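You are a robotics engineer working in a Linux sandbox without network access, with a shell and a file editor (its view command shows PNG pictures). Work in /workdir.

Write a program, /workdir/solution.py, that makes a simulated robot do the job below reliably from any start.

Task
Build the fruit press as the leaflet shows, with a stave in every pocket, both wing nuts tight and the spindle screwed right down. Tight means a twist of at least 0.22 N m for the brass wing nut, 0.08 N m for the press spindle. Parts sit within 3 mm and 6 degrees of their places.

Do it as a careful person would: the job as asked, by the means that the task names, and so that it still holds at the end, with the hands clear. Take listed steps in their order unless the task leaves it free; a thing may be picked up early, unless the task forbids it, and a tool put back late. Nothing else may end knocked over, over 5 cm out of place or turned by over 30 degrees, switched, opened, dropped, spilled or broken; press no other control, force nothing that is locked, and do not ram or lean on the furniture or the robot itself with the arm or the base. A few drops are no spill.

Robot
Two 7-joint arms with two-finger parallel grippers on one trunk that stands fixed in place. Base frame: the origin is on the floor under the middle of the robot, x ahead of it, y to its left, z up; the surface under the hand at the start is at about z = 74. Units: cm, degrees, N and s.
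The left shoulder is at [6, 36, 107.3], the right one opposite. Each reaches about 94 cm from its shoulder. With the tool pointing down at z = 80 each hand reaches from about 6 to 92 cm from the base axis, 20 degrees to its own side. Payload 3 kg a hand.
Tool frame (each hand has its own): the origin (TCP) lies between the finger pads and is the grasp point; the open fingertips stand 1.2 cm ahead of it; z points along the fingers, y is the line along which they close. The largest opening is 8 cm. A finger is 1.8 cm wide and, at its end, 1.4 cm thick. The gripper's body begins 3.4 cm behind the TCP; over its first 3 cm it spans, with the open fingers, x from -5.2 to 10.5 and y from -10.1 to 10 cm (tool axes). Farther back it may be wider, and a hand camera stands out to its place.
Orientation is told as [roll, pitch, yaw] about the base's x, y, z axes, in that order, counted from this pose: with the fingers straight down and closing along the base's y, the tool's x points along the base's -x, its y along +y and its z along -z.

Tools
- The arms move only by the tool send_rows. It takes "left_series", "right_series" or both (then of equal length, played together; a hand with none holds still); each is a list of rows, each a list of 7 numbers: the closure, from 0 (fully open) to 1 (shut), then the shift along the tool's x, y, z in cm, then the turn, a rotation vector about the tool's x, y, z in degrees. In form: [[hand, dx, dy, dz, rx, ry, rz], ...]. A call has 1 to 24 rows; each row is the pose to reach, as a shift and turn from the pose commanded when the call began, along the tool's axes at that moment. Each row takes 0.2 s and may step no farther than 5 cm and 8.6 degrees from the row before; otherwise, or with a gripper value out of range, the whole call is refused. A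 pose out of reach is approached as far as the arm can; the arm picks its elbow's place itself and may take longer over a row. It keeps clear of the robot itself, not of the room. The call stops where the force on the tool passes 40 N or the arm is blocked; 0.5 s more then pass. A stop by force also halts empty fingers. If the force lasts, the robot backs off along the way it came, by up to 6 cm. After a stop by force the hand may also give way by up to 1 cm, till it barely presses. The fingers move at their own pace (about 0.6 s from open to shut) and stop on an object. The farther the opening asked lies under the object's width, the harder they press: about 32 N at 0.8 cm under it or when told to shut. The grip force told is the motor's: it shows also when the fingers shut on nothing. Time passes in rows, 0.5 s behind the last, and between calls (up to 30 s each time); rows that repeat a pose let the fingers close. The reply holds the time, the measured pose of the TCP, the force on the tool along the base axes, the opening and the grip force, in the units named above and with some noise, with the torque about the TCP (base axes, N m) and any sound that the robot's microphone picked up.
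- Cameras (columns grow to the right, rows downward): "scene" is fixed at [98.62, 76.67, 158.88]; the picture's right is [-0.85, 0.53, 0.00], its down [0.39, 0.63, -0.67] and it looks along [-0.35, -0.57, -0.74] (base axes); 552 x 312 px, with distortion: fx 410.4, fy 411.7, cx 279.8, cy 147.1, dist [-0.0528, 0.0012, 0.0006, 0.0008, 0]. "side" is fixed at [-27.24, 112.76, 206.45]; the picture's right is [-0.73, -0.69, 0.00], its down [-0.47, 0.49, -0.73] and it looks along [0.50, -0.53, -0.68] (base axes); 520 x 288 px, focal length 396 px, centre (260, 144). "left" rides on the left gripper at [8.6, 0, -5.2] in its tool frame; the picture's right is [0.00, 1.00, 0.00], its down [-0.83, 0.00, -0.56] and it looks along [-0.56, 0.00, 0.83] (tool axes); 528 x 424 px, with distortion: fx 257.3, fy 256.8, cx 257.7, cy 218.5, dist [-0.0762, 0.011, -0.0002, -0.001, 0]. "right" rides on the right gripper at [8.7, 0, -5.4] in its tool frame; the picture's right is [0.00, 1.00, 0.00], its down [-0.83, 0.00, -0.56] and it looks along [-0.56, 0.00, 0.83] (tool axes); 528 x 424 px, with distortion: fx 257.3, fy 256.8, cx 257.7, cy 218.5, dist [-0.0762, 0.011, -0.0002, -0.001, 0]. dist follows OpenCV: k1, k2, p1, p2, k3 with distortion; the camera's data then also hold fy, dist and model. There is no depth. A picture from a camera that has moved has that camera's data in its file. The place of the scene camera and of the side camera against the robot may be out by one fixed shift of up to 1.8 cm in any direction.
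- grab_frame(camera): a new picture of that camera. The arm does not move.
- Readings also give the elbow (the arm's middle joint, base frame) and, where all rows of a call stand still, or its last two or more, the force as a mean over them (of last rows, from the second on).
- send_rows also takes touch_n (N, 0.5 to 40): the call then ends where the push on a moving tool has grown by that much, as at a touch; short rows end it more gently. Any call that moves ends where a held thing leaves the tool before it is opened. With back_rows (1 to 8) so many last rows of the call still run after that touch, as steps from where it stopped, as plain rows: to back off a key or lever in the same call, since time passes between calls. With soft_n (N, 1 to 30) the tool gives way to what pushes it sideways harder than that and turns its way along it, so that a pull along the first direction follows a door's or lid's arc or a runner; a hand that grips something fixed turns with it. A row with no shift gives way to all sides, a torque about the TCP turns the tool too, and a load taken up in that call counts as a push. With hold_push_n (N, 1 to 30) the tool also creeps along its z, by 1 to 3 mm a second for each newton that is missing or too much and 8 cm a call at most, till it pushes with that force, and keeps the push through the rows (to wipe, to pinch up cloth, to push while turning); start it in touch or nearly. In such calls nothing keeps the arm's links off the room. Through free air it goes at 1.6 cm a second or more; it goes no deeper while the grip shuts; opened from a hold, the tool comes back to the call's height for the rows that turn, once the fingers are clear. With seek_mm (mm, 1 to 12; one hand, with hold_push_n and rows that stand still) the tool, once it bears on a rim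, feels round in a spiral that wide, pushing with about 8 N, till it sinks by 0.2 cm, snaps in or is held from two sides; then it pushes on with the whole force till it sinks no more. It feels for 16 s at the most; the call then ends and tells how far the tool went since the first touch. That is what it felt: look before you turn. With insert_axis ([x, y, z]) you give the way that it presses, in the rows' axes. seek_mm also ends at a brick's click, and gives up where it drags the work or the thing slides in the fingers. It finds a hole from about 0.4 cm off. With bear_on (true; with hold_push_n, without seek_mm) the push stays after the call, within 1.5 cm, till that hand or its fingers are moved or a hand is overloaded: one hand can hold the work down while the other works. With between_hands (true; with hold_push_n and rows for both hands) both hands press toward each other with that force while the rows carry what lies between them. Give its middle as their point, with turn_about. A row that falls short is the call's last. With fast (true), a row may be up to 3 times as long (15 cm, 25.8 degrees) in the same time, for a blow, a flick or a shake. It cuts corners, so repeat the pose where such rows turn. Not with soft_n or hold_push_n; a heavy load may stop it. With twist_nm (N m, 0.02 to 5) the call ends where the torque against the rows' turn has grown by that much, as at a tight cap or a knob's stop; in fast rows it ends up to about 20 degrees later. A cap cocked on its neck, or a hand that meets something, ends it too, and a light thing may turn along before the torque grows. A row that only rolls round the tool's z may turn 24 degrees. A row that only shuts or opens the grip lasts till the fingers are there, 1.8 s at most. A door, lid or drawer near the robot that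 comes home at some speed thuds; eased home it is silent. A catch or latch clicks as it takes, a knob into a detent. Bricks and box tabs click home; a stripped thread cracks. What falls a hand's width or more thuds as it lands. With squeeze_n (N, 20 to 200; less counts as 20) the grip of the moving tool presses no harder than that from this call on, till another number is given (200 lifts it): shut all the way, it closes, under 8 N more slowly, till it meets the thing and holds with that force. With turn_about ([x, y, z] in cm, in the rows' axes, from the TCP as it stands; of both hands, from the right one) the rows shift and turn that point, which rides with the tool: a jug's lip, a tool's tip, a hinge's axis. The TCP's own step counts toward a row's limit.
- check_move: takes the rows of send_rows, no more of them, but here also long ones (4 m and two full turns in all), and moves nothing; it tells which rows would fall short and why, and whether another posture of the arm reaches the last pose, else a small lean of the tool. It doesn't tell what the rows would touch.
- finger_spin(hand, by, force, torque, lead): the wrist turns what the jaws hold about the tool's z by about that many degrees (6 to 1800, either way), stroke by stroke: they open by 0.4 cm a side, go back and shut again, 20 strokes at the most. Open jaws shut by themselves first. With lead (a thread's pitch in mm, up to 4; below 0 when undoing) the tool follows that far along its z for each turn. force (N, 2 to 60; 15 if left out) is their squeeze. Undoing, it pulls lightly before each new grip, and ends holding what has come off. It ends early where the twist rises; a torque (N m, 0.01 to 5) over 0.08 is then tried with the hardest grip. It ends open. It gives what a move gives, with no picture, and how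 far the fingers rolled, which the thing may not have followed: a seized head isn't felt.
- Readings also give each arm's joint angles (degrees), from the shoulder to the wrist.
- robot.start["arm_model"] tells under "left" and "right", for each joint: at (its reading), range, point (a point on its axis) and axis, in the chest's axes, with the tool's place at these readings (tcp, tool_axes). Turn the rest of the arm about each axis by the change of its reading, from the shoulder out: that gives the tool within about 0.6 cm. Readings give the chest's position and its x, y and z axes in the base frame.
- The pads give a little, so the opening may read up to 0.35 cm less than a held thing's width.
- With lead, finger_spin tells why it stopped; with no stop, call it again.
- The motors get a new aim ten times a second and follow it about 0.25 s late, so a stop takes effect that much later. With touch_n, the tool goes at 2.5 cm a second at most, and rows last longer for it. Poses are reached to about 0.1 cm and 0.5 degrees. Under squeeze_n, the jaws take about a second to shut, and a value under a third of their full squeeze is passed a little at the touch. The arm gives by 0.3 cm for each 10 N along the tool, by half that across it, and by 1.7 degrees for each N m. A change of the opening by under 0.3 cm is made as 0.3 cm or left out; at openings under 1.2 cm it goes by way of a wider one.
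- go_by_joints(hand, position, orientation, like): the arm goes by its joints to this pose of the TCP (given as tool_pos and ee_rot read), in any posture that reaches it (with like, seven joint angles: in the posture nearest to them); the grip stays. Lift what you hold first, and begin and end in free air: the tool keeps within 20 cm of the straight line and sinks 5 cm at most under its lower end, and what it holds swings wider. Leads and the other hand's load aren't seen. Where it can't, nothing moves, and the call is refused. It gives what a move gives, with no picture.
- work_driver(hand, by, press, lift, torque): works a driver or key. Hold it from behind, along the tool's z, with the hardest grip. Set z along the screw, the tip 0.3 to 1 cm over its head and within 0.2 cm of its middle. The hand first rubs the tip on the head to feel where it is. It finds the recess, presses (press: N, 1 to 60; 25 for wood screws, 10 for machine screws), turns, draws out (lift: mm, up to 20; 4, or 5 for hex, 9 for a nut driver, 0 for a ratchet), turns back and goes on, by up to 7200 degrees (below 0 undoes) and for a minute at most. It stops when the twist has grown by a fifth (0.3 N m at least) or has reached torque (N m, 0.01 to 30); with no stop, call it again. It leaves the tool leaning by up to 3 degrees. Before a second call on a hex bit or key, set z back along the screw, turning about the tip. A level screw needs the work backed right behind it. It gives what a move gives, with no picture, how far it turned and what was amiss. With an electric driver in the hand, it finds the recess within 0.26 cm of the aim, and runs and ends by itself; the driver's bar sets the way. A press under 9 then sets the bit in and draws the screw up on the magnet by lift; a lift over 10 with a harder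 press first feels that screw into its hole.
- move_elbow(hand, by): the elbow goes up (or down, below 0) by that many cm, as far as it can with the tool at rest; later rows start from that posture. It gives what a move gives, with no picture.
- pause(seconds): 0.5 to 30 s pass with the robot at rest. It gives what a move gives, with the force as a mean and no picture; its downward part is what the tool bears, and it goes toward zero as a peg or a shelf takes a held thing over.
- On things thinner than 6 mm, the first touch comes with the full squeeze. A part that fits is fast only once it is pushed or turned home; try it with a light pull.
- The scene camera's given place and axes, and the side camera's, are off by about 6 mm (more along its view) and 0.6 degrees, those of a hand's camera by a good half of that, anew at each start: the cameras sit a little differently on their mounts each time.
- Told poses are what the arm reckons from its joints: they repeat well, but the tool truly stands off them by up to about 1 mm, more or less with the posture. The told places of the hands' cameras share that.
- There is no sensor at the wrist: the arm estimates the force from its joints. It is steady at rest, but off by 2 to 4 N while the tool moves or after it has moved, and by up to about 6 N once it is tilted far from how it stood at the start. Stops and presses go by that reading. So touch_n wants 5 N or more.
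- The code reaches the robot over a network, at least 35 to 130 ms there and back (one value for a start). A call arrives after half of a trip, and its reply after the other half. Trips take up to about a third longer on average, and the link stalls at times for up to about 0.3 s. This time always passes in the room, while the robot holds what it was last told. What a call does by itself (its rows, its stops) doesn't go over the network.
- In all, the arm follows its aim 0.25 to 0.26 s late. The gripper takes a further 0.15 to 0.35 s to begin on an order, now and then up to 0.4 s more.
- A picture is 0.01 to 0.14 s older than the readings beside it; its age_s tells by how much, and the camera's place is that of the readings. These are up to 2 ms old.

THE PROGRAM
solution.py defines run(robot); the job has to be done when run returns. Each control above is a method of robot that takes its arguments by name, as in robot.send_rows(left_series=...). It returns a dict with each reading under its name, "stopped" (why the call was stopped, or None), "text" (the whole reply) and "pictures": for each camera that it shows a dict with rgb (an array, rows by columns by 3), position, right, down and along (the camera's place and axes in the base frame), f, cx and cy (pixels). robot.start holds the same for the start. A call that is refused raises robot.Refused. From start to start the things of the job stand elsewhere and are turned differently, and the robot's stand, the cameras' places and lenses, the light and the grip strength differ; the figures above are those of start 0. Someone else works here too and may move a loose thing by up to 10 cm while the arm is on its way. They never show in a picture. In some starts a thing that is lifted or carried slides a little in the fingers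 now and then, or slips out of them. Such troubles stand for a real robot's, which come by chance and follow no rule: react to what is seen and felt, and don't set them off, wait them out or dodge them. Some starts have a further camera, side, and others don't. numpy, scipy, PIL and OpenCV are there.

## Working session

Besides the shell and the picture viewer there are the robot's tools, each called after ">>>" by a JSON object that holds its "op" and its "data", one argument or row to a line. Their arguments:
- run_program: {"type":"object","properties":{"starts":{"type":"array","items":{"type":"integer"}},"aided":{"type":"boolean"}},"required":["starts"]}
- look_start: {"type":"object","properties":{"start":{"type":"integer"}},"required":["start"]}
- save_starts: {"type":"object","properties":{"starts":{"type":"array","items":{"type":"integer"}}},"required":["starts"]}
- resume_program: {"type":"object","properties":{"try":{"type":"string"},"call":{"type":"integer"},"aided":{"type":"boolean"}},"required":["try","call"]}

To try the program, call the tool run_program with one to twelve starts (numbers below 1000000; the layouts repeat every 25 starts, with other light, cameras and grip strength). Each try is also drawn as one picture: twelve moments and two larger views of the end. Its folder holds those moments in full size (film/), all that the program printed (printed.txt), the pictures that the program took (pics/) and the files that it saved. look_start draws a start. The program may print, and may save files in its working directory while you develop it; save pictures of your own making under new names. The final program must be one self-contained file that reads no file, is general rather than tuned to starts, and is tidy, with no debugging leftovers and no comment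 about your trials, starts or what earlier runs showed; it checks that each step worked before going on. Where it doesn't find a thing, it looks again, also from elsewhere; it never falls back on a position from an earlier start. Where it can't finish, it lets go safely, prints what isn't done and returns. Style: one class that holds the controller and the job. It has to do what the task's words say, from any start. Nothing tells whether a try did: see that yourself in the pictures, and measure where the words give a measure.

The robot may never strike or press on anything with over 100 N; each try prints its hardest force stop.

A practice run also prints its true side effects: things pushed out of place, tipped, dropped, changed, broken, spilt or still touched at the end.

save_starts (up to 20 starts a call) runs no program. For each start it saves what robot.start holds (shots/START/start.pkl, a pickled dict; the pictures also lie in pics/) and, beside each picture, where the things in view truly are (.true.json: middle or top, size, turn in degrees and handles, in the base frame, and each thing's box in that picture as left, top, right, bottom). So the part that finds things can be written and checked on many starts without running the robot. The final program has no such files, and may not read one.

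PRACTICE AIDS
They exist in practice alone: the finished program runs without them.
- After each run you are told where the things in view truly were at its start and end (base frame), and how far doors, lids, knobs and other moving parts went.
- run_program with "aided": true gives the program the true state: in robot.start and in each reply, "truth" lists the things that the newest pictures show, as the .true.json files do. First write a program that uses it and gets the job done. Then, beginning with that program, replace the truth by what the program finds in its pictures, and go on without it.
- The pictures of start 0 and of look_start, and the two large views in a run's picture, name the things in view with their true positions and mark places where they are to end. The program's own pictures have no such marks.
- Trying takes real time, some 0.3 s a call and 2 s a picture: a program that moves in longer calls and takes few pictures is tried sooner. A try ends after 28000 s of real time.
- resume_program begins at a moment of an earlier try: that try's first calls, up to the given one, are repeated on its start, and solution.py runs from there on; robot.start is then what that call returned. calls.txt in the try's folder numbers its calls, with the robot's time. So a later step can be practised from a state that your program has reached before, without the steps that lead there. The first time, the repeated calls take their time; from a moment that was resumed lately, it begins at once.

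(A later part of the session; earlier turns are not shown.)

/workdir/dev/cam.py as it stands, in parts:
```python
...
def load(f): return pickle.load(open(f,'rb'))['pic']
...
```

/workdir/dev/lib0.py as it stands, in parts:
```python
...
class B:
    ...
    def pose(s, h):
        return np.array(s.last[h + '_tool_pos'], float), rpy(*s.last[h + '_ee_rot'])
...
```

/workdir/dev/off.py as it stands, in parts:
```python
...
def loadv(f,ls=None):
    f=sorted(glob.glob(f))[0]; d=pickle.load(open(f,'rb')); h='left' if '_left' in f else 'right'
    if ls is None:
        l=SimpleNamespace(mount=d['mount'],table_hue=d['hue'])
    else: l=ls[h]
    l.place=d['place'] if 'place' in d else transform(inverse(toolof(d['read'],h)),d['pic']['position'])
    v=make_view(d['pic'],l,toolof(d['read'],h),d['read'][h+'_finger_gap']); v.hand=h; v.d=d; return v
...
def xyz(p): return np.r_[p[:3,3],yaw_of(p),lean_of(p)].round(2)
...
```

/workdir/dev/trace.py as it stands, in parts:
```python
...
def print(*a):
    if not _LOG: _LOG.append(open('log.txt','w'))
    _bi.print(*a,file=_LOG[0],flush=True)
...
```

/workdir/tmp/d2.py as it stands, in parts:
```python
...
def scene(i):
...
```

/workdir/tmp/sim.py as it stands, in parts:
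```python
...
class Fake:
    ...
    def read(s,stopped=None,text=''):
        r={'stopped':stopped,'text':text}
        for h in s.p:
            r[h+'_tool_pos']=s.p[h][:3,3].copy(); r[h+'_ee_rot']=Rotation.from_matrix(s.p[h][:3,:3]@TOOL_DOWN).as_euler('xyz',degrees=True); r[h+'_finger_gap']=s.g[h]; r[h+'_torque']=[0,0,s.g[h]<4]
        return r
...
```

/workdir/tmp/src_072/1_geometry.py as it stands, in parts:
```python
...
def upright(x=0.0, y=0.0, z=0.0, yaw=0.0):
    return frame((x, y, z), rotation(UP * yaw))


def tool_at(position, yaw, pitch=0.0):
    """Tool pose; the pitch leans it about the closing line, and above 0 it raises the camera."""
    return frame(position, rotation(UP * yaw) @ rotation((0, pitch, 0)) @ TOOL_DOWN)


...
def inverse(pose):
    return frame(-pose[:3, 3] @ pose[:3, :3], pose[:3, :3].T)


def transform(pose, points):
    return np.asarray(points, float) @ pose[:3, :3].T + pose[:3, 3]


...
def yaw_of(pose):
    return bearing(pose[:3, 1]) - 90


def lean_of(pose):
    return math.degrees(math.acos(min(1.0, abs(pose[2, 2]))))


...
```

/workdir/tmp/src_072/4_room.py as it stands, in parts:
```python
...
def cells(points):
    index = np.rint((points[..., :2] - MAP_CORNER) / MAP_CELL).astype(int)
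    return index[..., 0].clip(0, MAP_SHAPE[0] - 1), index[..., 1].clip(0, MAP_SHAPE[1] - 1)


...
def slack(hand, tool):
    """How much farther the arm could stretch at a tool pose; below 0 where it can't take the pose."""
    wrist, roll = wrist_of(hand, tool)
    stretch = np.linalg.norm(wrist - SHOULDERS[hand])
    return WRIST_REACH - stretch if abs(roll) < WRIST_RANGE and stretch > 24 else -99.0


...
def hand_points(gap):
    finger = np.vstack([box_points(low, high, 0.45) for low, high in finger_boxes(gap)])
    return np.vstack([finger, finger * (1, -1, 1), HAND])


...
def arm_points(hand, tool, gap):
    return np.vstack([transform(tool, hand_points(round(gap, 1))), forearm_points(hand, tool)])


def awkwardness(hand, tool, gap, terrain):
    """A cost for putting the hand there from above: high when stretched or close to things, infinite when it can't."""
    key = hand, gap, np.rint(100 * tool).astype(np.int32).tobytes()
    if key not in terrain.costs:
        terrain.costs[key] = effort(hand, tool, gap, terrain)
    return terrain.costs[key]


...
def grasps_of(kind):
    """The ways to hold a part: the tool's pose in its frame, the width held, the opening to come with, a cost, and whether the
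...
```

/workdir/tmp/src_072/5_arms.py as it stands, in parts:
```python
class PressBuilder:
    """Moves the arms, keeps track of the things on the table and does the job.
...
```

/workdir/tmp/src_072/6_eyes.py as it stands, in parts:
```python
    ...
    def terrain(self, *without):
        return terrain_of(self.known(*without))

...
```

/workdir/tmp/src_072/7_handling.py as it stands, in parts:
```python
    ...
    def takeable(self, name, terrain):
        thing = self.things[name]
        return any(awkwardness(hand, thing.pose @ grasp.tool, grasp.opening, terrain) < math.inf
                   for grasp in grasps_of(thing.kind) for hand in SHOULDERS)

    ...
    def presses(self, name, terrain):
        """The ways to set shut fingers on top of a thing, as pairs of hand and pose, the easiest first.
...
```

View /workdir/runs/073_start206/film.png

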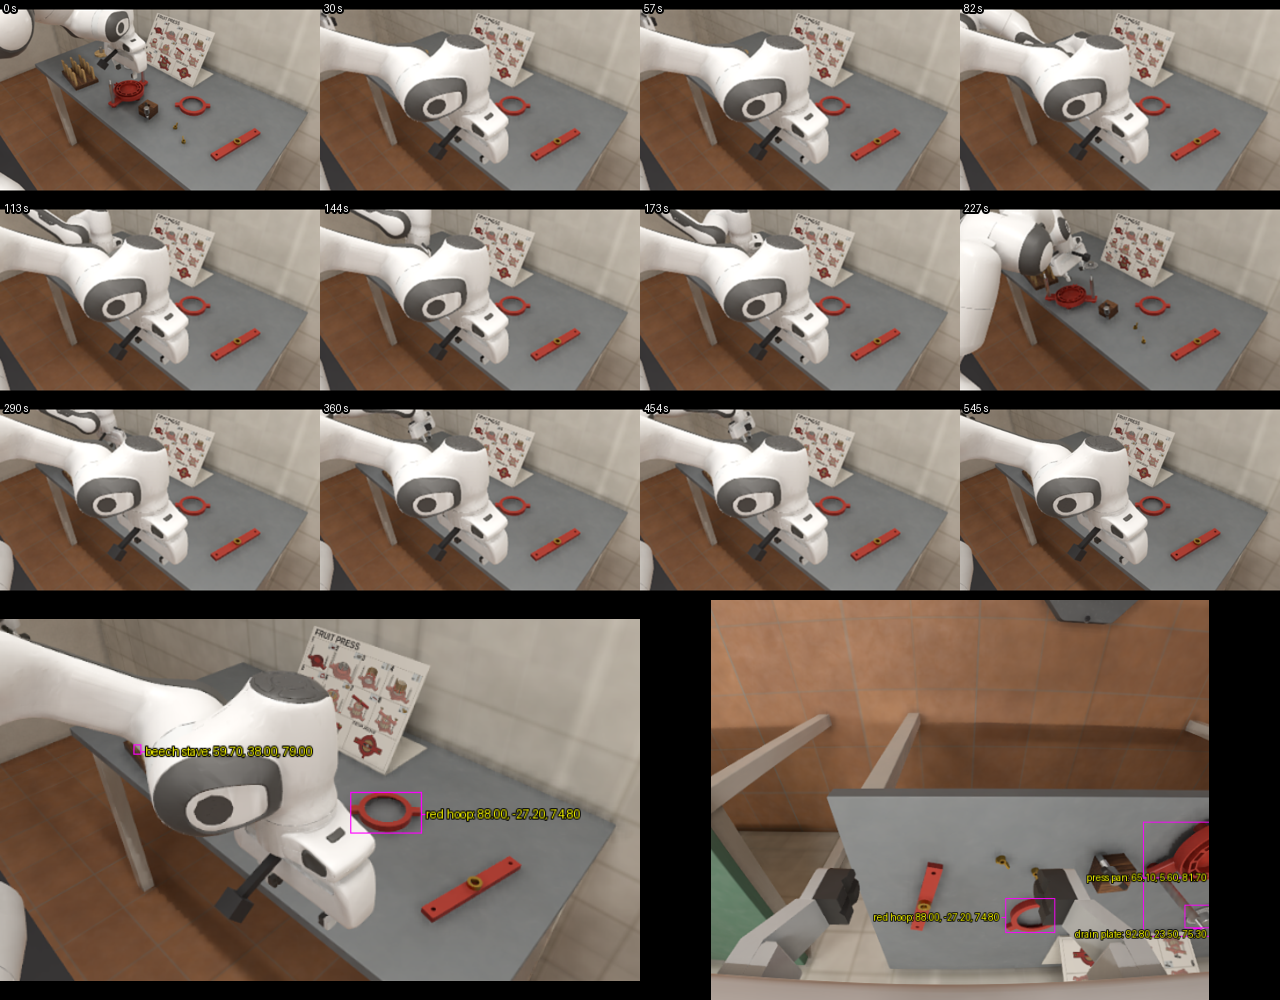

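```bash
cd /workdir && ls runs/073_start206/*.pkl | grep state; cat > tmp/c1.py <<'E'
exec(open('dev/off.py').read())
b=PressBuilder.__new__(PressBuilder); b.__dict__.update(pickle.load(open('runs/073_start206/state_lay_out.pkl','rb')))
th=b.things['drain']; print(xyz(th.pose),xyz(b.things['leaflet'].pose),xyz(b.things['rack'].pose),xyz(b.things['pan'].pose), b.takeable('drain',b.terrain('drain')))
th.pose=upright(92.97,23.45,74)
T=b.terrain('drain'); R=[]
def why(h,tool,gap):
    P=arm_points(h,tool,gap); c=P[:,2]-T.slim[cells(P)]; k=c.argmin(); nh=len(hand_points(round(gap,1)))
    return slack(h,tool),c.min(),P[k].round(1),'hand' if k<nh else 'arm',transform(inverse(tool),P[k]).round(1)
for g in grasps_of('drain'):
    tool=th.pose@g.tool; w=why('left',tool,g.opening); R.append((min(w[0],w[1]-0.12),round(yaw_of(tool)),round(lean_of(tool)),g.fits,w))
for r in sorted(R,key=lambda r:-r[0])[:8]: print(np.round(r[0],2),r[1:4],np.round(r[4][:2],2),r[4][2:])
print('presses',len(b.presses('drain',T)))
print('181',xyz(loadv('runs/067_start181/v034_*.pkl').d['things']['leaflet'].pose))
E
python3 tmp/c1.py; python3 - <<'E'
import json,glob
for f in glob.glob('/workdir/shots/6/pics/*scene.true.json')+glob.glob('/workdir/shots/6/*/*left.true.json'):
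    print([ (t['name'],t.get('centre'),t.get('yaw')) for t in json.load(open(f)) if 'stave' not in t['name']] if isinstance(json.load(open(f)),list) else list(json.load(open(f)).keys()))
E
```

```text
runs/073_start206/state_fit_partdrain.pkl
runs/073_start206/state_lay_out.pkl
runs/073_start206/state_prepare_pan.pkl
runs/073_start206/state_survey.pkl
runs/073_start206/state_withdraw.pkl
[92.91 23.3  74.    0.    0.  ] [100.32   2.75  74.    -2.     0.  ] [64.31 34.45 74.   81.26  0.  ] [ 64.2    4.8   74.   -50.77   0.  ] False
-0.08 (-195, 36, True) [-0.08  0.6 ] (array([92.2, 20.8, 74.6]), 'hand', array([-0.9,  2.8,  1.2]))
-0.1 (-180, 36, True) [-0.1  0.6] (array([92.9, 20.6, 74.6]), 'hand', array([-0.9,  2.8,  1.2]))
-0.5 (-195, 26, False) [-0.5   1.28] (array([91.1, 21.1, 75.3]), 'hand', array([-0.9,  2.8,  1.2]))
-0.52 (-180, 26, False) [-0.52  1.28] (array([91.8, 20.6, 75.3]), 'hand', array([-0.9,  2.8,  1.2]))
-0.55 (-165, 36, True) [-0.55  0.6 ] (array([93.7, 20.7, 74.6]), 'hand', array([-0.9,  2.8,  1.2]))
-0.84 (-195, 30, True) [-0.84  0.61] (array([92.1, 20.8, 74.6]), 'hand', array([-0.9,  2.8,  1.2]))
-0.86 (-180, 30, True) [-0.86  0.61] (array([92.8, 20.6, 74.6]), 'hand', array([-0.9,  2.8,  1.2]))
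-1.05 (-165, 26, False) [-1.05  1.28] (array([92.6, 20.4, 75.3]), 'hand', array([-0.9,  2.8,  1.2]))
presses 0
181 [100.5    3.25  74.     0.     0.  ]
['time_s', 'things']
['time_s', 'things']
```

```bash
cd /workdir && cat > tmp/c1.py <<'E'
exec(open('dev/off.py').read())
b=PressBuilder.__new__(PressBuilder); b.__dict__.update(pickle.load(open('runs/073_start206/state_lay_out.pkl','rb')))
th=b.things['drain']; th.pose=upright(92.97,23.45,74)
T=b.terrain('drain'); R=[]
def why(h,tool,gap):
    P=arm_points(h,tool,gap); c=P[:,2]-T.slim[cells(P)]; nh=len(hand_points(round(gap,1))); k=c[nh:].argmin()+nh; j=c[:nh].argmin()
    return f'slack {slack(h,tool):.2f} hand {c[j]:.2f} {P[j].round(1)} arm {c[k]:.2f} {P[k].round(1)} cost {awkwardness(h,tool,gap,T):.1f}'
for yaw in (150,165,180,195):
  for pitch in (36,40,44,48,52):
    print(yaw,pitch,why('left',th.pose@tool_at((0,0,2.1),yaw,pitch),5.6))
E
python3 tmp/c1.py; grep -n "def tool_at" -A6 src/1_geometry.py
```

```text
150 36 slack -99.00 hand 0.60 [91.6 21.  74.6] arm -2.69 [70.8 40.4 80.8] cost inf
150 40 slack -99.00 hand 0.60 [91.6 21.  74.6] arm -3.86 [70.3 37.  79.6] cost inf
150 44 slack -99.00 hand 0.61 [91.7 20.9 74.6] arm -8.40 [70.  37.4 75.1] cost inf
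150 48 slack -99.00 hand 0.63 [91.8 20.9 74.6] arm -12.86 [70.1 35.6 70.6] cost inf
150 52 slack -99.00 hand 0.59 [88.8 29.3 74.6] arm -15.29 [69.4 31.9 68.2] cost inf
165 36 slack -0.08 hand 0.60 [92.2 20.8 74.6] arm 1.15 [68.5 26.4 84.7] cost inf
165 40 slack 0.27 hand 0.60 [92.3 20.7 74.6] arm -0.78 [68.4 27.1 82.7] cost inf
165 44 slack 0.48 hand 0.61 [92.4 20.7 74.6] arm -2.60 [68.4 27.  80.9] cost inf
165 48 slack 0.55 hand 0.63 [92.5 20.7 74.6] arm -4.32 [68.5 26.7 79.2] cost inf
165 52 slack -99.00 hand 0.59 [87.5 28.  74.6] arm -5.95 [68.8 26.7 77.5] cost inf
180 36 slack -0.10 hand 0.60 [92.9 20.6 74.6] arm 1.08 [67.7 24.4 84.6] cost inf
180 40 slack 0.25 hand 0.60 [93.1 20.6 74.6] arm -1.58 [68.4 24.4 81.9] cost inf
180 44 slack 0.47 hand 0.61 [93.2 20.6 74.6] arm -3.82 [68.5 24.8 79.7] cost inf
180 48 slack 0.55 hand 0.63 [93.3 20.6 74.6] arm -8.35 [68.2 24.7 75.1] cost inf
180 52 slack 0.50 hand 0.59 [86.5 26.4 74.6] arm -17.62 [67.4 25.6 65.9] cost inf
195 36 slack -0.55 hand 0.60 [93.7 20.7 74.6] arm 1.47 [68.8 26.8 85. ] cost inf
195 40 slack -0.16 hand 0.60 [93.8 20.8 74.6] arm -0.08 [70.  16.2 73.9] cost inf
195 44 slack 0.13 hand 0.61 [93.9 20.8 74.6] arm -2.24 [69.1 18.1 71.8] cost inf
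195 48 slack 0.34 hand 0.63 [94.  20.8 74.6] arm -4.86 [67.8 24.3 78.6] cost inf
195 52 slack 0.46 hand 0.59 [85.9 24.7 74.6] arm -11.28 [67.5 24.3 72.2] cost inf
44:def tool_at(position, yaw, pitch=0.0):
45-    """Tool pose; the pitch leans it about the closing line, and above 0 it raises the camera."""
46-    return frame(position, rotation(UP * yaw) @ rotation((0, pitch, 0)) @ TOOL_DOWN)
47-
48-
49-def raised(pose, height):
50-    return frame(UP * height) @ pose
```

```bash
cd /workdir && ls && cat mk.sh && wc -l src/* && ls tmp | head -80 && cat tmp/states.txt | head -30
```

```text
__pycache__
dev
mk.sh
pics
runs
shots
solution.py
src
start0
tmp
#!/bin/bash
# mk.sh [experiment]: builds solution.py; with an experiment file adds tracing
cd /workdir; if [ -z "$1" ]; then cat src/[0-9]*.py > solution.py; else cat src/[0-9]*.py dev/trace.py "$@" > solution.py; fi; python3 -m py_compile solution.py && wc -l solution.py
   100 src/1_geometry.py
   285 src/2_shapes.py
   307 src/3_vision.py
   152 src/4_room.py
   151 src/5_arms.py
   335 src/6_eyes.py
   277 src/7_handling.py
   337 src/8_job.py
    36 src/9_main.py
  1980 total
058_start113
058_start115
059_start116
059_start117
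059_start118
059_start119
059_start121
059_start122
059_start123
059_start124
059_start125
059_start135
059_start139
061_start120
061_start126
061_start127
061_start128
061_start129
061_start130
061_start131
061_start132
061_start133
061_start134
061_start136
061_start137
3_keep.py
a.png
a1.py
a2.py
a3.py
a4.py
a5.py
a6.py
a7.py
all.py
arms.pkl
b.png
b1.py
b2.py
b2_0.pkl
b2_1.pkl
b3.py
b4.py
b5.py
c.png
c1.py
c2.py
c3.py
c4.py
d1.py
d1.txt
d11.py
d17.py
d2.py
d2.txt
d3.py
d4.py
d5.py
d6.py
det1.pkl
det10.pkl
det11.pkl
det12.pkl
det13.pkl
det14.pkl
det15.pkl
det16.pkl
det17.pkl
det18.pkl
det19.pkl
det2.pkl
det20.pkl
det21.pkl
det22.pkl
det23.pkl
det24.pkl
det3.pkl
det4.pkl
det5.pkl
det6.pkl
tmp/059_start125/s.pkl
tmp/061_start126/s.pkl
tmp/061_start127/s.pkl
tmp/061_start128/s.pkl
tmp/061_start129/s.pkl
tmp/061_start130/s.pkl
tmp/061_start131/s.pkl
tmp/061_start132/s.pkl
tmp/061_start133/s.pkl
tmp/061_start134/s.pkl
tmp/059_start135/s.pkl
tmp/061_start136/s.pkl
tmp/061_start137/s.pkl
tmp/058_start113/s.pkl
tmp/059_start139/s.pkl
tmp/058_start115/s.pkl
tmp/059_start116/s.pkl
tmp/059_start117/s.pkl
tmp/059_start118/s.pkl
tmp/059_start119/s.pkl
tmp/061_start120/s.pkl
tmp/059_start121/s.pkl
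tmp/059_start122/s.pkl
tmp/059_start123/s.pkl
tmp/059_start124/s.pkl
```

```bash
cd /workdir && cat src/4_*.py
```

```text
# ---------------------------------------------------------------- room for the hands

SHOULDERS = {"left": np.array([6.0, 36.0, 107.3]), "right": np.array([6.0, -36.0, 107.3])}
WRIST_MIDDLE, WRIST_RANGE = {"left": -45.0, "right": 45.0}, 152.0
WRIST_REACH, STROKE_START, STROKE_END, ARM_GIVE = 71.3, 140.0, -110.0, 1.7
ELBOW_UP = [-20, -27, 0, 150, 0, 55, -20]
MAP_CORNER, MAP_CELL, MAP_SHAPE = np.array([10.0, -95.0]), 0.2, (600, 950)
HAND = np.vstack([box_points((-2, -10.1, -5), (2, 10.1, -3.4), 0.55), box_points((-3.2, -10.1, -10), (3.2, 10.1, -5), 0.8),
                  box_points((-5.2, -3, -8), (-3.2, 3, -4.2), 0.7), box_points((3, -2.3, -9), (8.5, 2.3, -5), 0.7),
                  box_points((8.5, -2.3, -8), (10.6, 2.3, -4), 0.6), box_points((-4, -9.5, -16), (4, 9.5, -10), 0.8),
                  tube_points(4.8, 4.8, -26, -10, spacing=0.8)])
BOWL = np.array([r * heading(angle) - UP * math.sqrt(1 - r * r) for r in np.linspace(0.3, 1, 8) for angle in range(0, 360, 8)])

# The steps aside in which a hole is felt for, and the spots at which a part can be pressed on to drag it.
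SEARCH = ((0, 0), (0, 0), (1, 0), (-1, 0), (0, 1), (0, -1), (1, 1), (-1, -1), (1, -1), (-1, 1), (2, 0), (-2, 0), (0, 2), (0, -2))
PRESS_SPOTS = {"nut": [UP], "stave": [UP * z for z in (STAVE / 2, 1.2, STAVE - 1.2)], "beam": [(x, 0, 0) for x in (0, 8, -8)],
               "spindle": [UP * (HANDLE - 1), UP * 3, (3, 0, HANDLE), (-3, 0, HANDLE)],
               **{kind: [radius * heading(angle) for angle in range(0, 360, 45)] for kind, radius in (("drain", 3.3), ("plate", 3.5), ("hoop", 5.6))}}


def cells(points):
    index = np.rint((points[..., :2] - MAP_CORNER) / MAP_CELL).astype(int)
    return index[..., 0].clip(0, MAP_SHAPE[0] - 1), index[..., 1].clip(0, MAP_SHAPE[1] - 1)


def terrain_of(things):
    """Maps of the table: the things' heights with a slim and with a wide margin, and the distance to the nearest."""
    height = np.zeros(MAP_SHAPE, np.float32)
    for thing in things:
        points = transform(thing.pose, SOLIDS[thing.kind])
        np.maximum.at(height, cells(points), points[:, 2])
    slim, wide = (cv2.dilate(height, cv2.getStructuringElement(cv2.MORPH_ELLIPSE, (n, n))) for n in (3, 15))
    return SimpleNamespace(slim=np.maximum(slim, TABLE), wide=wide, costs={},
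                           distance=cv2.distanceTransform(np.uint8(slim == 0), cv2.DIST_L2, 5) * MAP_CELL)


def wrist_of(hand, tool):
    """Where the wrist stands for a tool pose, and how far its last joint is from the middle of its range."""
    along = tool[:3, 2]
    flange = tool[:3, 3] - 20.7 * along
    outward = flange - SHOULDERS[hand]
    outward = unit(outward - along * (outward @ along))
    roll = math.degrees(math.atan2(np.cross(outward, tool[:3, 0]) @ along, -outward @ tool[:3, 0]))
    return flange - 8.8 * outward, wrapped(roll - WRIST_MIDDLE[hand])


def slack(hand, tool):
    """How much farther the arm could stretch at a tool pose; below 0 where it can't take the pose."""
    wrist, roll = wrist_of(hand, tool)
    stretch = np.linalg.norm(wrist - SHOULDERS[hand])
    return WRIST_REACH - stretch if abs(roll) < WRIST_RANGE and stretch > 24 else -99.0


def within_reach(hand, tool):
    """The tool pose, drawn in towards the shoulder as far as the arm needs it to be."""
    stretch = wrist_of(hand, tool)[0] - SHOULDERS[hand]
    return frame(-stretch * (1, 1, 0) * max(0.0, 1 - WRIST_REACH / np.linalg.norm(stretch))) @ tool


@functools.cache
def hand_points(gap):
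    finger = np.vstack([box_points(low, high, 0.45) for low, high in finger_boxes(gap)])
    return np.vstack([finger, finger * (1, -1, 1), HAND])


def forearm_points(hand, tool):
    """Points on the underside of the wrist and forearm, whose place is less certain as the tool leans, above all sideways."""
    wrist = wrist_of(hand, tool)[0]
    forearm = unit(unit(SHOULDERS[hand] - wrist) + (0, SHOULDERS[hand][1] / 300, 0.36))
    along, across = (grid.reshape(-1, 1) for grid in np.meshgrid(np.arange(-4, 21.0), np.arange(-12, 13.0)))
    depth = 5.2 + np.linalg.norm(tool[:2, 2]) * abs(across) / 6 + np.minimum(along, 0) / 2
    radius = 6 + 12 * abs(tool[:3, 2] @ heading(bearing(wrist - SHOULDERS[hand]) + 90))
    return wrist + np.vstack([along * forearm + across * unit(np.cross(tool[:3, 2], forearm)) - depth * UP, BOWL * (radius, radius, 5.2)])


def arm_points(hand, tool, gap):
    return np.vstack([transform(tool, hand_points(round(gap, 1))), forearm_points(hand, tool)])


def awkwardness(hand, tool, gap, terrain):
    """A cost for putting the hand there from above: high when stretched or close to things, infinite when it can't."""
    key = hand, gap, np.rint(100 * tool).astype(np.int32).tobytes()
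    if key not in terrain.costs:
        terrain.costs[key] = effort(hand, tool, gap, terrain)
    return terrain.costs[key]


def effort(hand, tool, gap, terrain):
    spare = slack(hand, tool)
    if spare < 0 or tool[2, 2] > -0.6:
        return math.inf
    points = arm_points(hand, tool, gap)
    at = cells(points)
    if (points[:, 2] - terrain.slim[at]).min() < 0.12:
        return math.inf
    near = (points[:, 2] - terrain.wide[at] < 0.6).sum()
    outward = tool[:3, 2] @ heading(bearing(tool[:3, 3] - SHOULDERS[hand])) if spare > 15 else 0.0
    across = -tool[1, 3] * np.sign(SHOULDERS[hand][1])
    return (0.25 * max(0.0, 4 - spare) + 0.4 * math.log1p(near) + 0.5 * (wrist_of(hand, tool)[1] / WRIST_RANGE) ** 2
            + 4 * max(0.0, outward - 0.45) + max(0.0, across - 5) / 8)


def fitting_grasps(kind):
    """The holds that a part can be put into the press with."""
    return [grasp for grasp in grasps_of(kind) if grasp.fits]


@functools.cache
def grasps_of(kind):
    """The ways to hold a part: the tool's pose in its frame, the width held, the opening to come with, a cost, and whether the
    part can be put into the press with it. A threaded part is put in with the tool along its axis, for the wrist to turn it."""
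    def leaning(position, yaws, pitches, width, opening, cost=0.0, fits=True, lying=np.eye(4)):
        return [SimpleNamespace(tool=inverse(lying) @ tool_at(position, yaw, pitch), width=width, opening=opening,
                                cost=cost + abs(pitch) / 15, fits=fits) for yaw in yaws for pitch in pitches]
    around, both = range(0, 360, 15), (0, 180)
    if kind == "pan":
        return leaning((0, 0, PAN_RIM + 0.05), range(15, 360, 30), (0, 10, 20, 30, -10, -20), 3.2, 3.2)
    if kind == "drain":
        fingertips = [grasp for yaw in around for grasp in leaning(0.9 * heading(yaw) + 2.75 * UP, (yaw,), (14, 18, 22, 26), 3.56, 5.6, 3, False)]
        return leaning((0, 0, 2.1), around, (0, 12, 22, 30, 36, -12), 3.56, 5.6) + fingertips
    if kind == "plate":
        return leaning((0, 0, 4.9), around, (0, 12, 22, 32, 42, 48, -12), 2.4, 4.8)
    if kind == "hoop":
        lugs = [grasp for side in (1, -1) for yaw in both for pitch, x, z in ((0, 7.6, 1.5), (12, 7.7, 1.5), (22, 7.85, 1.6), (32, 8.0, 1.65), (-12, 7.7, 1.5))
                for grasp in leaning((side * x, 0, z), (yaw,), (pitch,), 2.0, 3.8, 0.0 if (side > 0) == (yaw == 0) else 1.5)]
        return lugs + [grasp for angle in around if abs(wrapped(angle, 180)) >= 30
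                       for grasp in leaning(5.62 * heading(angle) + 1.64 * UP, (angle + 90, angle - 90), (0, 15, 30), 1.55, 3.6, 1.0, False)]
    if kind == "beam":
        return leaning((0, 0, 1.7), both, (0, 12, 22, 32, 42, -12), 3.2, 5.4)
    if kind == "stave":
        grasps = leaning((0, 0, STAVE - 0.3), both, (0,), 0.9, 3.4)
        for lying, width in STAVE_LYING:
            for x, pitch in ((3.4, 40), (3.5, 55), (3.7, 70), (3.9, 88), (3, 20), (3, 0), (0, 0), (0, -12), (0, 25)):
                for higher in (0, 0.25):
                    height = 0.14 + higher + heading(pitch) @ (1.2, 0.9, 0)
                    grasps += leaning((x, 0, height), (0,), (pitch,), width, width + 1.5, 4 * higher - pitch / 15, False, lying)
        return grasps
    if kind == "nut":
        fallen = [grasp for yaw, pitch, y, z in ((-90, 46, -0.6, 1.63), (-90, 20, -0.2, 1.58), (-90, 0, -0.4, 1.35), (90, 0, -0.4, 1.35), (90, -26, -0.2, 1.62))
                  for lying in NUT_LYING for higher in (0, 0.3) for grasp in leaning((0, y, z + higher), (yaw,), (pitch,), 3.4, 4.8, 3 + 4 * higher, False, lying)]
        return (leaning((0, 0, NUT_GRIP), both, (0,), 1.7, 3.2) + leaning((0, 0, NUT_GRIP), (20, -20, 160, 200), (0,), 1.7, 3.4, 0.8)
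                + leaning((0, 0, 2.1), (90, -90), (0,), 3.4, 4.8, 1.5) + leaning((0, 0, 2.1), (90, -90), (15, 30, -15), 3.4, 4.8, 1.5, False) + fallen)
    if kind == "spindle":
        grasps = leaning((0, 0, SPINDLE_GRIP), both, (0,), 2.4, 4.6) + leaning((0, 1.65, 2.17), (-90,), (40,), 2.4, 4.4, -2, False, SPINDLE_LYING)
        for yaw, pitch, y in ((90, 0, 1.9), (90, 15, 2.1), (90, 30, 2.25), (-90, 0, 1.9), (-90, -12, 2.15)):
            for shift, width in ((0, 2.4), (1.5, 1.3)):
                grasps += leaning((0, y + shift, 1.63), (yaw,), (pitch,), width, width + 1.4, (1.7 + shift) / 2, False, SPINDLE_LYING)
        return grasps + [grasp for x in (2.7, -2.7) for grasp in leaning((x, 0, 1.62), both, (0,), 1.2, 2.6, 2.5, False, SPINDLE_LYING)]
    raise KeyError(kind)
```

```bash
cd /workdir && cat src/7_*.py
```

```text
    # ------------------------------------------------------------ handling

    def plan(self, name, goals, grasps=None, pose=None, terrain=None):
        """The easiest way to take a thing from its pose to one of the goals, or None; ways like those that failed come last."""
        thing, terrain = self.things[name], terrain or self.terrain(name)
        pose = thing.pose if pose is None else pose
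        picks = [(grasp.cost + awkwardness(hand, pose @ grasp.tool, grasp.opening, terrain)
                  + 8 * sum(hand == other and resembles(pose @ grasp.tool, tool) for other, tool in thing.misses), hand, grasp)
                 for hand in SHOULDERS for grasp in grasps or grasps_of(thing.kind)]
        best = SimpleNamespace(cost=math.inf)
        for cost, hand, grasp in sorted(picks, key=lambda pick: pick[0]):
            if cost >= best.cost:
                break
            for goal in goals:
                total = cost + awkwardness(hand, goal @ grasp.tool, grasp.width + 0.7, terrain)
                if total < best.cost:
                    best = SimpleNamespace(cost=total, hand=hand, grasp=grasp, goal=goal)
        return best if best.cost < math.inf else None

    def takeable(self, name, terrain):
        thing = self.things[name]
        return any(awkwardness(hand, thing.pose @ grasp.tool, grasp.opening, terrain) < math.inf
                   for grasp in grasps_of(thing.kind) for hand in SHOULDERS)

    def take(self, name, plan):
        """Looks at the thing from just above its grasp, grips it and, unless it sits on its thread, lifts it.

        A part may lean on its thread; the fingers close about the thread's axis, which rights it.
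        """
        thing, hand, grasp = self.things[name], plan.hand, plan.grasp
        self.opening[hand] = 8.0
        planned = thing.pose @ grasp.tool
        self.travel(hand, raised(planned, 6.5))
        self.confirm("rack" if thing.carrier == "rack" else name, self.look(hand))
        tool = thing.pose @ grasp.tool
        if not resembles(tool, planned):
            raise RuntimeError(f"the {name} does not lie as it did")
        if thing.carrier == "pan" and apart(tool, planned) < 1:
            tool = tool @ frame(transform(inverse(tool), planned[:3, 3]) * (0, 1, 0))
        self.grip(hand, grasp.opening)
        if self.move(hand, raised(tool, 3), 1.8) or self.lower(hand, tool, 10, 0.5) > 0.3:
            self.move(hand, raised(tool, 7))
            thing.misses.append((hand, tool))
            raise RuntimeError(f"the hand met something above the {name}")
        self.settle(hand, tool, within=0.07)
        if abs(self.grip(hand, 0) - grasp.width + 0.1) > 0.35:
            self.grip(hand, grasp.opening)
            self.move(hand, raised(tool, 7))
            thing.misses.append((hand, tool))
            self.lose(name, f"the fingers missed the {name}")
        hold = inverse(self.tool(hand)) @ thing.pose
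        hold[1, 3] = inverse(grasp.tool)[1, 3]
        carrier, thing.carrier = thing.carrier, None
        self.load = SimpleNamespace(name=name, hand=hand, hold=hold, grasp=grasp)
        if carrier != "pan":
            self.move(hand, raised(tool, HUB_BOTTOM + 0.8 if carrier == "block" else 3), 0.8)
        if carrier in (None, "block"):
            self.carry_clear(hand, 9 if carrier else 0)

    def carry_clear(self, hand, off_block):
        """Carries a load low, and round what is in the way, inward from the table's edge and that far off the spindle's block.

        Should it slip later, it then neither falls to the floor nor knocks the block over.
        """
        start, terrain, ways = self.aim[hand], self.terrain(), []
        for lift, aside, inward in itertools.product((0, 2.7), range(-15, 16, 3), range(0, 16, 2)):
            lifted, corner, end = (frame(shift) @ start for shift in ((0, 0, lift), (0, aside, lift), (inward, aside, lift)))
            if end[0, 3] > self.front + 10 and apart(end, self.things["block"].pose) >= off_block:
                onward = apart(end, self.things["pan"].pose) * bool(off_block)
                ways.append((6 * lift + abs(aside) + 0.7 * (inward + onward), lift, lifted, corner, end))
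        for _, lift, lifted, corner, end in sorted(ways, key=lambda way: way[0]):
            if apart(end, start) < 1:
                return
            along, inward = self.path(hand, lifted, corner, 1.0), self.path(hand, corner, end, 1.0)
            if (all(slack(hand, pose) > 0 and self.clearances(hand, pose, terrain.slim).min() > 0.3 for pose in along + inward)
                    and all(self.headroom(hand, pose, terrain) > 0.6 + lift for pose in inward)):
                self.follow(hand, [lifted] + along + inward)
                return

    def let_go(self, rise=4.0):
        """Opens the fingers a little and takes the hand straight up."""
        load, self.load = self.load, None
        self.things[load.name].pose = self.tool(load.hand) @ load.hold
        self.grip(load.hand, self.gap(load.hand) + 0.8)
        self.move(load.hand, raised(self.aim[load.hand], rise), 1.5)

    def free_spots(self, name, *terrains):
        """Poses on the table with room for a thing, the handiest first."""
        thing = self.things[name]
        rest = resting(thing.kind, thing.pose)
        points = transform(rest, SOLIDS[thing.kind])[:, :2]
        middle = (points.min(0) + points.max(0)) / 2
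        radius = np.linalg.norm(points - middle, axis=1).max()
        spots = np.array([(x, y) for x in np.arange(self.front + radius + 2, 88, 4.0)
                          for y in np.arange(self.sides[0] + radius, self.sides[1] - radius, 4.0)])
        room = np.min([terrain.distance[cells(spots)] for terrain in terrains], 0) - radius
        stretch = np.hypot(spots[:, 0] - SHOULDERS["left"][0], abs(spots[:, 1]) - SHOULDERS["left"][1])
        cost = (4 * np.maximum(8 - room, 0) + 4 * np.maximum(stretch - 70, 0) + 3 * np.maximum(self.front + 12 - spots[:, 0], 0)
                + np.linalg.norm(spots - middle, axis=1))
        turns = range(0, 360 if lean_of(rest) > 30 else max(1, SYMMETRY.get(thing.kind, 360)), 45)
        return [upright(*spots[k], 0, turn) @ upright(*-middle) @ rest
                for k in np.argsort(cost) if room[k] > 1.5 and stretch[k] < 77 + radius for turn in turns]

    def nearby_spots(self, name, terrain):
        """Poses on the table a short way off a thing, those with the most room first."""
        kind, spots = self.things[name].kind, []
        for dx, dy in itertools.product(range(-10, -1, 2), range(-10, 11, 2)):
            spot = frame((dx, dy, 0)) @ resting(kind, self.things[name].pose)
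            points = transform(spot, SOLIDS[kind])
            spots.append((min(terrain.distance[cells(points)].min(), points[:, 0].min() - self.front), spot))
        return [spot for room, spot in sorted(spots, key=lambda spot: -spot[0]) if room > 1]

    def set_down(self, goal):
        """Puts the load on the table."""
        hand = self.load.hand
        self.travel(hand, raised(goal @ inverse(self.load.hold), 2.0))
        self.lower(hand, raised(goal @ inverse(self.load.hold), -0.8), 6)
        name = self.load.name
        self.let_go()
        self.things[name].pose = goal

    def put_back(self):
        """Puts the load where it was taken from; it has to be found anew after that."""
        if self.load:
            thing = self.things[self.load.name]
            self.set_down(thing.pose)
            thing.lost = True

    def fetch(self, name, goals, grasps=None):
        """Takes a thing so that it can be brought to one of the goals, and returns that goal.

        Where no such hold can be had, it first moves the thing to a better place.
        """
        if self.load and self.load.name == name and (self.load.grasp.fits or not grasps):
            terrain, release = self.terrain(), inverse(self.load.hold)
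            costs = [awkwardness(self.load.hand, goal @ release, self.load.grasp.width + 0.7, terrain) for goal in goals]
            if min(costs) < math.inf:
                return goals[np.argmin(costs)]
        self.put_back()
        if self.things[name].lost:
            raise RuntimeError(f"the {name} has to be found first")
        if not self.things[name].carrier and not self.takeable(name, self.terrain(name)) and not self.make_room(name):
            self.drag_clear(name)
        plan = self.plan(name, goals, grasps)
        if plan is None:
            if not self.bring_near(name, goals, grasps) and not self.things[name].carrier:
                self.drag_clear(name)
            plan = self.plan(name, goals, grasps)
        if plan is None:
            self.lose(name, f"the {name} can't be reached")
        self.take(name, plan)
        return plan.goal

    def bring_near(self, name, goals, grasps, later=None):
        """Moves a thing to where it can be taken to a goal, with the table as it is or will be later; tells whether it could."""
        now, choices = self.terrain(name), []
        if not self.takeable(name, now):
            return False
        turns = [upright(yaw=yaw) for yaw in range(0, 360, SYMMETRY.get(self.things[name].kind, 360) or 30)]
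        spots = self.free_spots(name, now, later or now)[:800] + ([] if later or not goals else self.nearby_spots(name, now))
        for count, spot in enumerate(spots):
            onward = self.plan(name, goals or [spot], grasps, spot, later or now)
            plan = onward and self.plan(name, [spot @ turn for turn in turns], terrain=now)
            if plan:
                choices.append((plan.cost + onward.cost + count / 60, count, plan))
            if choices and count > choices[0][1] + 40:
                break
        if choices:
            plan = min(choices)[2]
            self.take(name, plan)
            self.set_down(plan.goal)
        return bool(choices)

    def make_room(self, name):
        """Moves a loose part away that keeps the hands off a thing; tells whether it could."""
        loose = [other for other in SEATS if other != name and not self.things[other].carrier and not self.things[other].lost]
        return any(self.takeable(name, self.terrain(name, other)) and self.bring_near(other, None, None) for other in loose)

    def presses(self, name, terrain):
        """The ways to set shut fingers on top of a thing, as pairs of hand and pose, the easiest first.

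        They have to bridge a nut's wings, for a finger that comes between them sticks there.
        """
        thing, presses, alone = self.things[name], [], terrain_of([self.things[name]])
        points = transform(thing.pose, SOLIDS[thing.kind])
        for k, spot in enumerate(transform(thing.pose, PRESS_SPOTS[thing.kind])):
            spot[2] = points[np.linalg.norm(points[:, :2] - spot[:2], axis=1) < 1.2, 2].max()
            for hand, yaw, pitch in itertools.product(SHOULDERS, range(0, 360, 15), (0, 20, 35, 45, 52, -15, -30)):
                tool = tool_at(spot + UP * (heading(abs(pitch)) @ (1.2, 0.9, 0)), yaw, pitch)
                sticks = thing.kind == "nut" and (pitch > 35 or abs(wrapped(yaw - yaw_of(thing.pose), 180)) < 55)
                if not sticks and awkwardness(hand, raised(tool, 1.0), 0.0, alone) < math.inf:
                    forearm = forearm_points(hand, tool)
                    cramped = max(0.0, 5 - (forearm[:, 2] - terrain.wide[cells(forearm)]).min())
                    presses.append((min(k, 1) + abs(pitch) / 15 + 2 * cramped + awkwardness(hand, tool, 0.0, terrain), hand, tool))
        return [press[1:] for press in sorted(presses, key=lambda press: press[0]) if press[0] < math.inf]

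    def plan_drag(self, name):
        """A hand, its pose on top of a thing, and a free shift to where the thing can be taken; or None."""
        thing, terrain = self.things[name], self.terrain(name)
        points, presses = transform(thing.pose, SOLIDS[thing.kind]), self.presses(name, terrain)

        def clashes(shift):
            x, y, z = (points + shift).T
            return ((terrain.slim[cells(points + shift)] > z + 0.3) | (x < self.front + 1) | (y < self.sides[0]) | (y > self.sides[1])).sum()

        best, choice = math.inf, None
        for length, angle in itertools.product(range(4, 26, 3), range(0, 360, 15)):
            way = np.arange(length + 1)[:, None] * heading(angle)
            if length / 3 >= best or max(map(clashes, way)) > clashes(way[0]):
                continue
            plans = [self.plan(name, [pose], pose=pose, terrain=terrain) for pose in (frame(shift) @ thing.pose for shift in way[[-3, -1]])]
            cost = length / 3 + max(plan.cost if plan else math.inf for plan in plans)
            for hand, tool in presses if cost < best else ():
                if all(awkwardness(hand, frame(shift) @ tool, 0.0, terrain) < math.inf for shift in way):
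                    best, choice = cost, (hand, tool, way[-1])
                    break
        return choice

    def drag_clear(self, name):
        """Drags a thing that no grasp reaches out into the open."""
        if not self.inspect(name, 2):
            self.lose(name, f"the {name} is not where it was seen")
        plan = self.plan_drag(name)
        if plan is None:
            self.lose(name, f"the {name} is boxed in")
        hand, tool, shift = plan
        self.travel(hand, raised(tool, 1.5))
        self.grip(hand, 0)
        if 0.15 < self.lower(hand, raised(tool, -0.7), 6, 0.1) < 1.45:
            self.move(hand, frame(shift) @ self.aim[hand], 0.6, free=False, hold_push_n=8)
            self.shift(name, frame((self.tool(hand) - tool)[:3, 3] * (1, 1, 0)) @ self.things[name].pose)
        self.aim[hand] = self.tool(hand)
        self.move(hand, raised(self.aim[hand], 4), 1.5)
        self.grip(hand, 8)
        if not self.inspect(name, 3):
            self.lose(name, f"the {name} did not follow the fingers")

    def present(self, base, seat, height, aside=(0, 0, 0)):
        """Brings the load above its seat in the base's frame, and measures both the load and the base from there.

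        A camera that looks nearly level sees too little of the pan to measure it.
        """
        hand, pose = self.load.hand, self.things[base].pose
        above, stands = raised(pose @ seat @ inverse(self.load.hold), height), []
        outward, level = heading(yaw_of(above) + 180), above[2, :3] @ CAMERA_AXIS > -0.4
        for side in (1, -1, 0) if base == "pan" and not level else ():
            tool = frame(side * pose[:3, :3] @ aside) @ above
            beyond = (transform(tool, CAMERA) - pose[:3, 3]) @ outward
            stands.append(frame(outward * max(0.0, 7 - beyond)) @ tool)
        self.travel(hand, next((tool for tool in stands if slack(hand, tool) > 0.5), above))
        view = self.look(hand)
        if not self.measure_load(view):
            raise RuntimeError(f"the {self.load.name} is not seen in the fingers")
        if base != "pan" or not level:
            self.confirm(base, view)

    def insert(self, goal, depth, force):
        """Lowers the load into a close fit of that depth; tells whether it went in, and draws it back if not.

        A stave first has to pass its neighbours. If it meets the rim too early or too late, it hangs that much lower or
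        higher in the fingers than was thought.
        """
        load, tool = self.load, goal @ inverse(self.load.hold)
        kind = self.things[load.name].kind
        passing = kind == "stave" and load.grasp.fits
        self.travel(load.hand, raised(tool, STAVE + 1.5 if passing else depth + 2.2))
        if passing and self.lower(load.hand, raised(tool, STAVE - 1), force, 0.5) > 0.3:
            self.move(load.hand, raised(tool, STAVE + 2))
            return False
        self.settle(load.hand, raised(tool, depth + 1.0), load.hold[2, 3])
        left = self.lower(load.hand, raised(tool, -0.3), force) - 0.3
        if left <= (0.3 if kind == "hoop" else min(0.8, depth / 2)):
            return True
        if kind == "stave" and 0.25 < abs(left - depth) < 1.5:
            load.hold = inverse(tool) @ raised(goal, depth - left)
        self.move(load.hand, raised(self.aim[load.hand], max(0.0, depth - left) + 1.0), 0.5, free=False)
        return False
```

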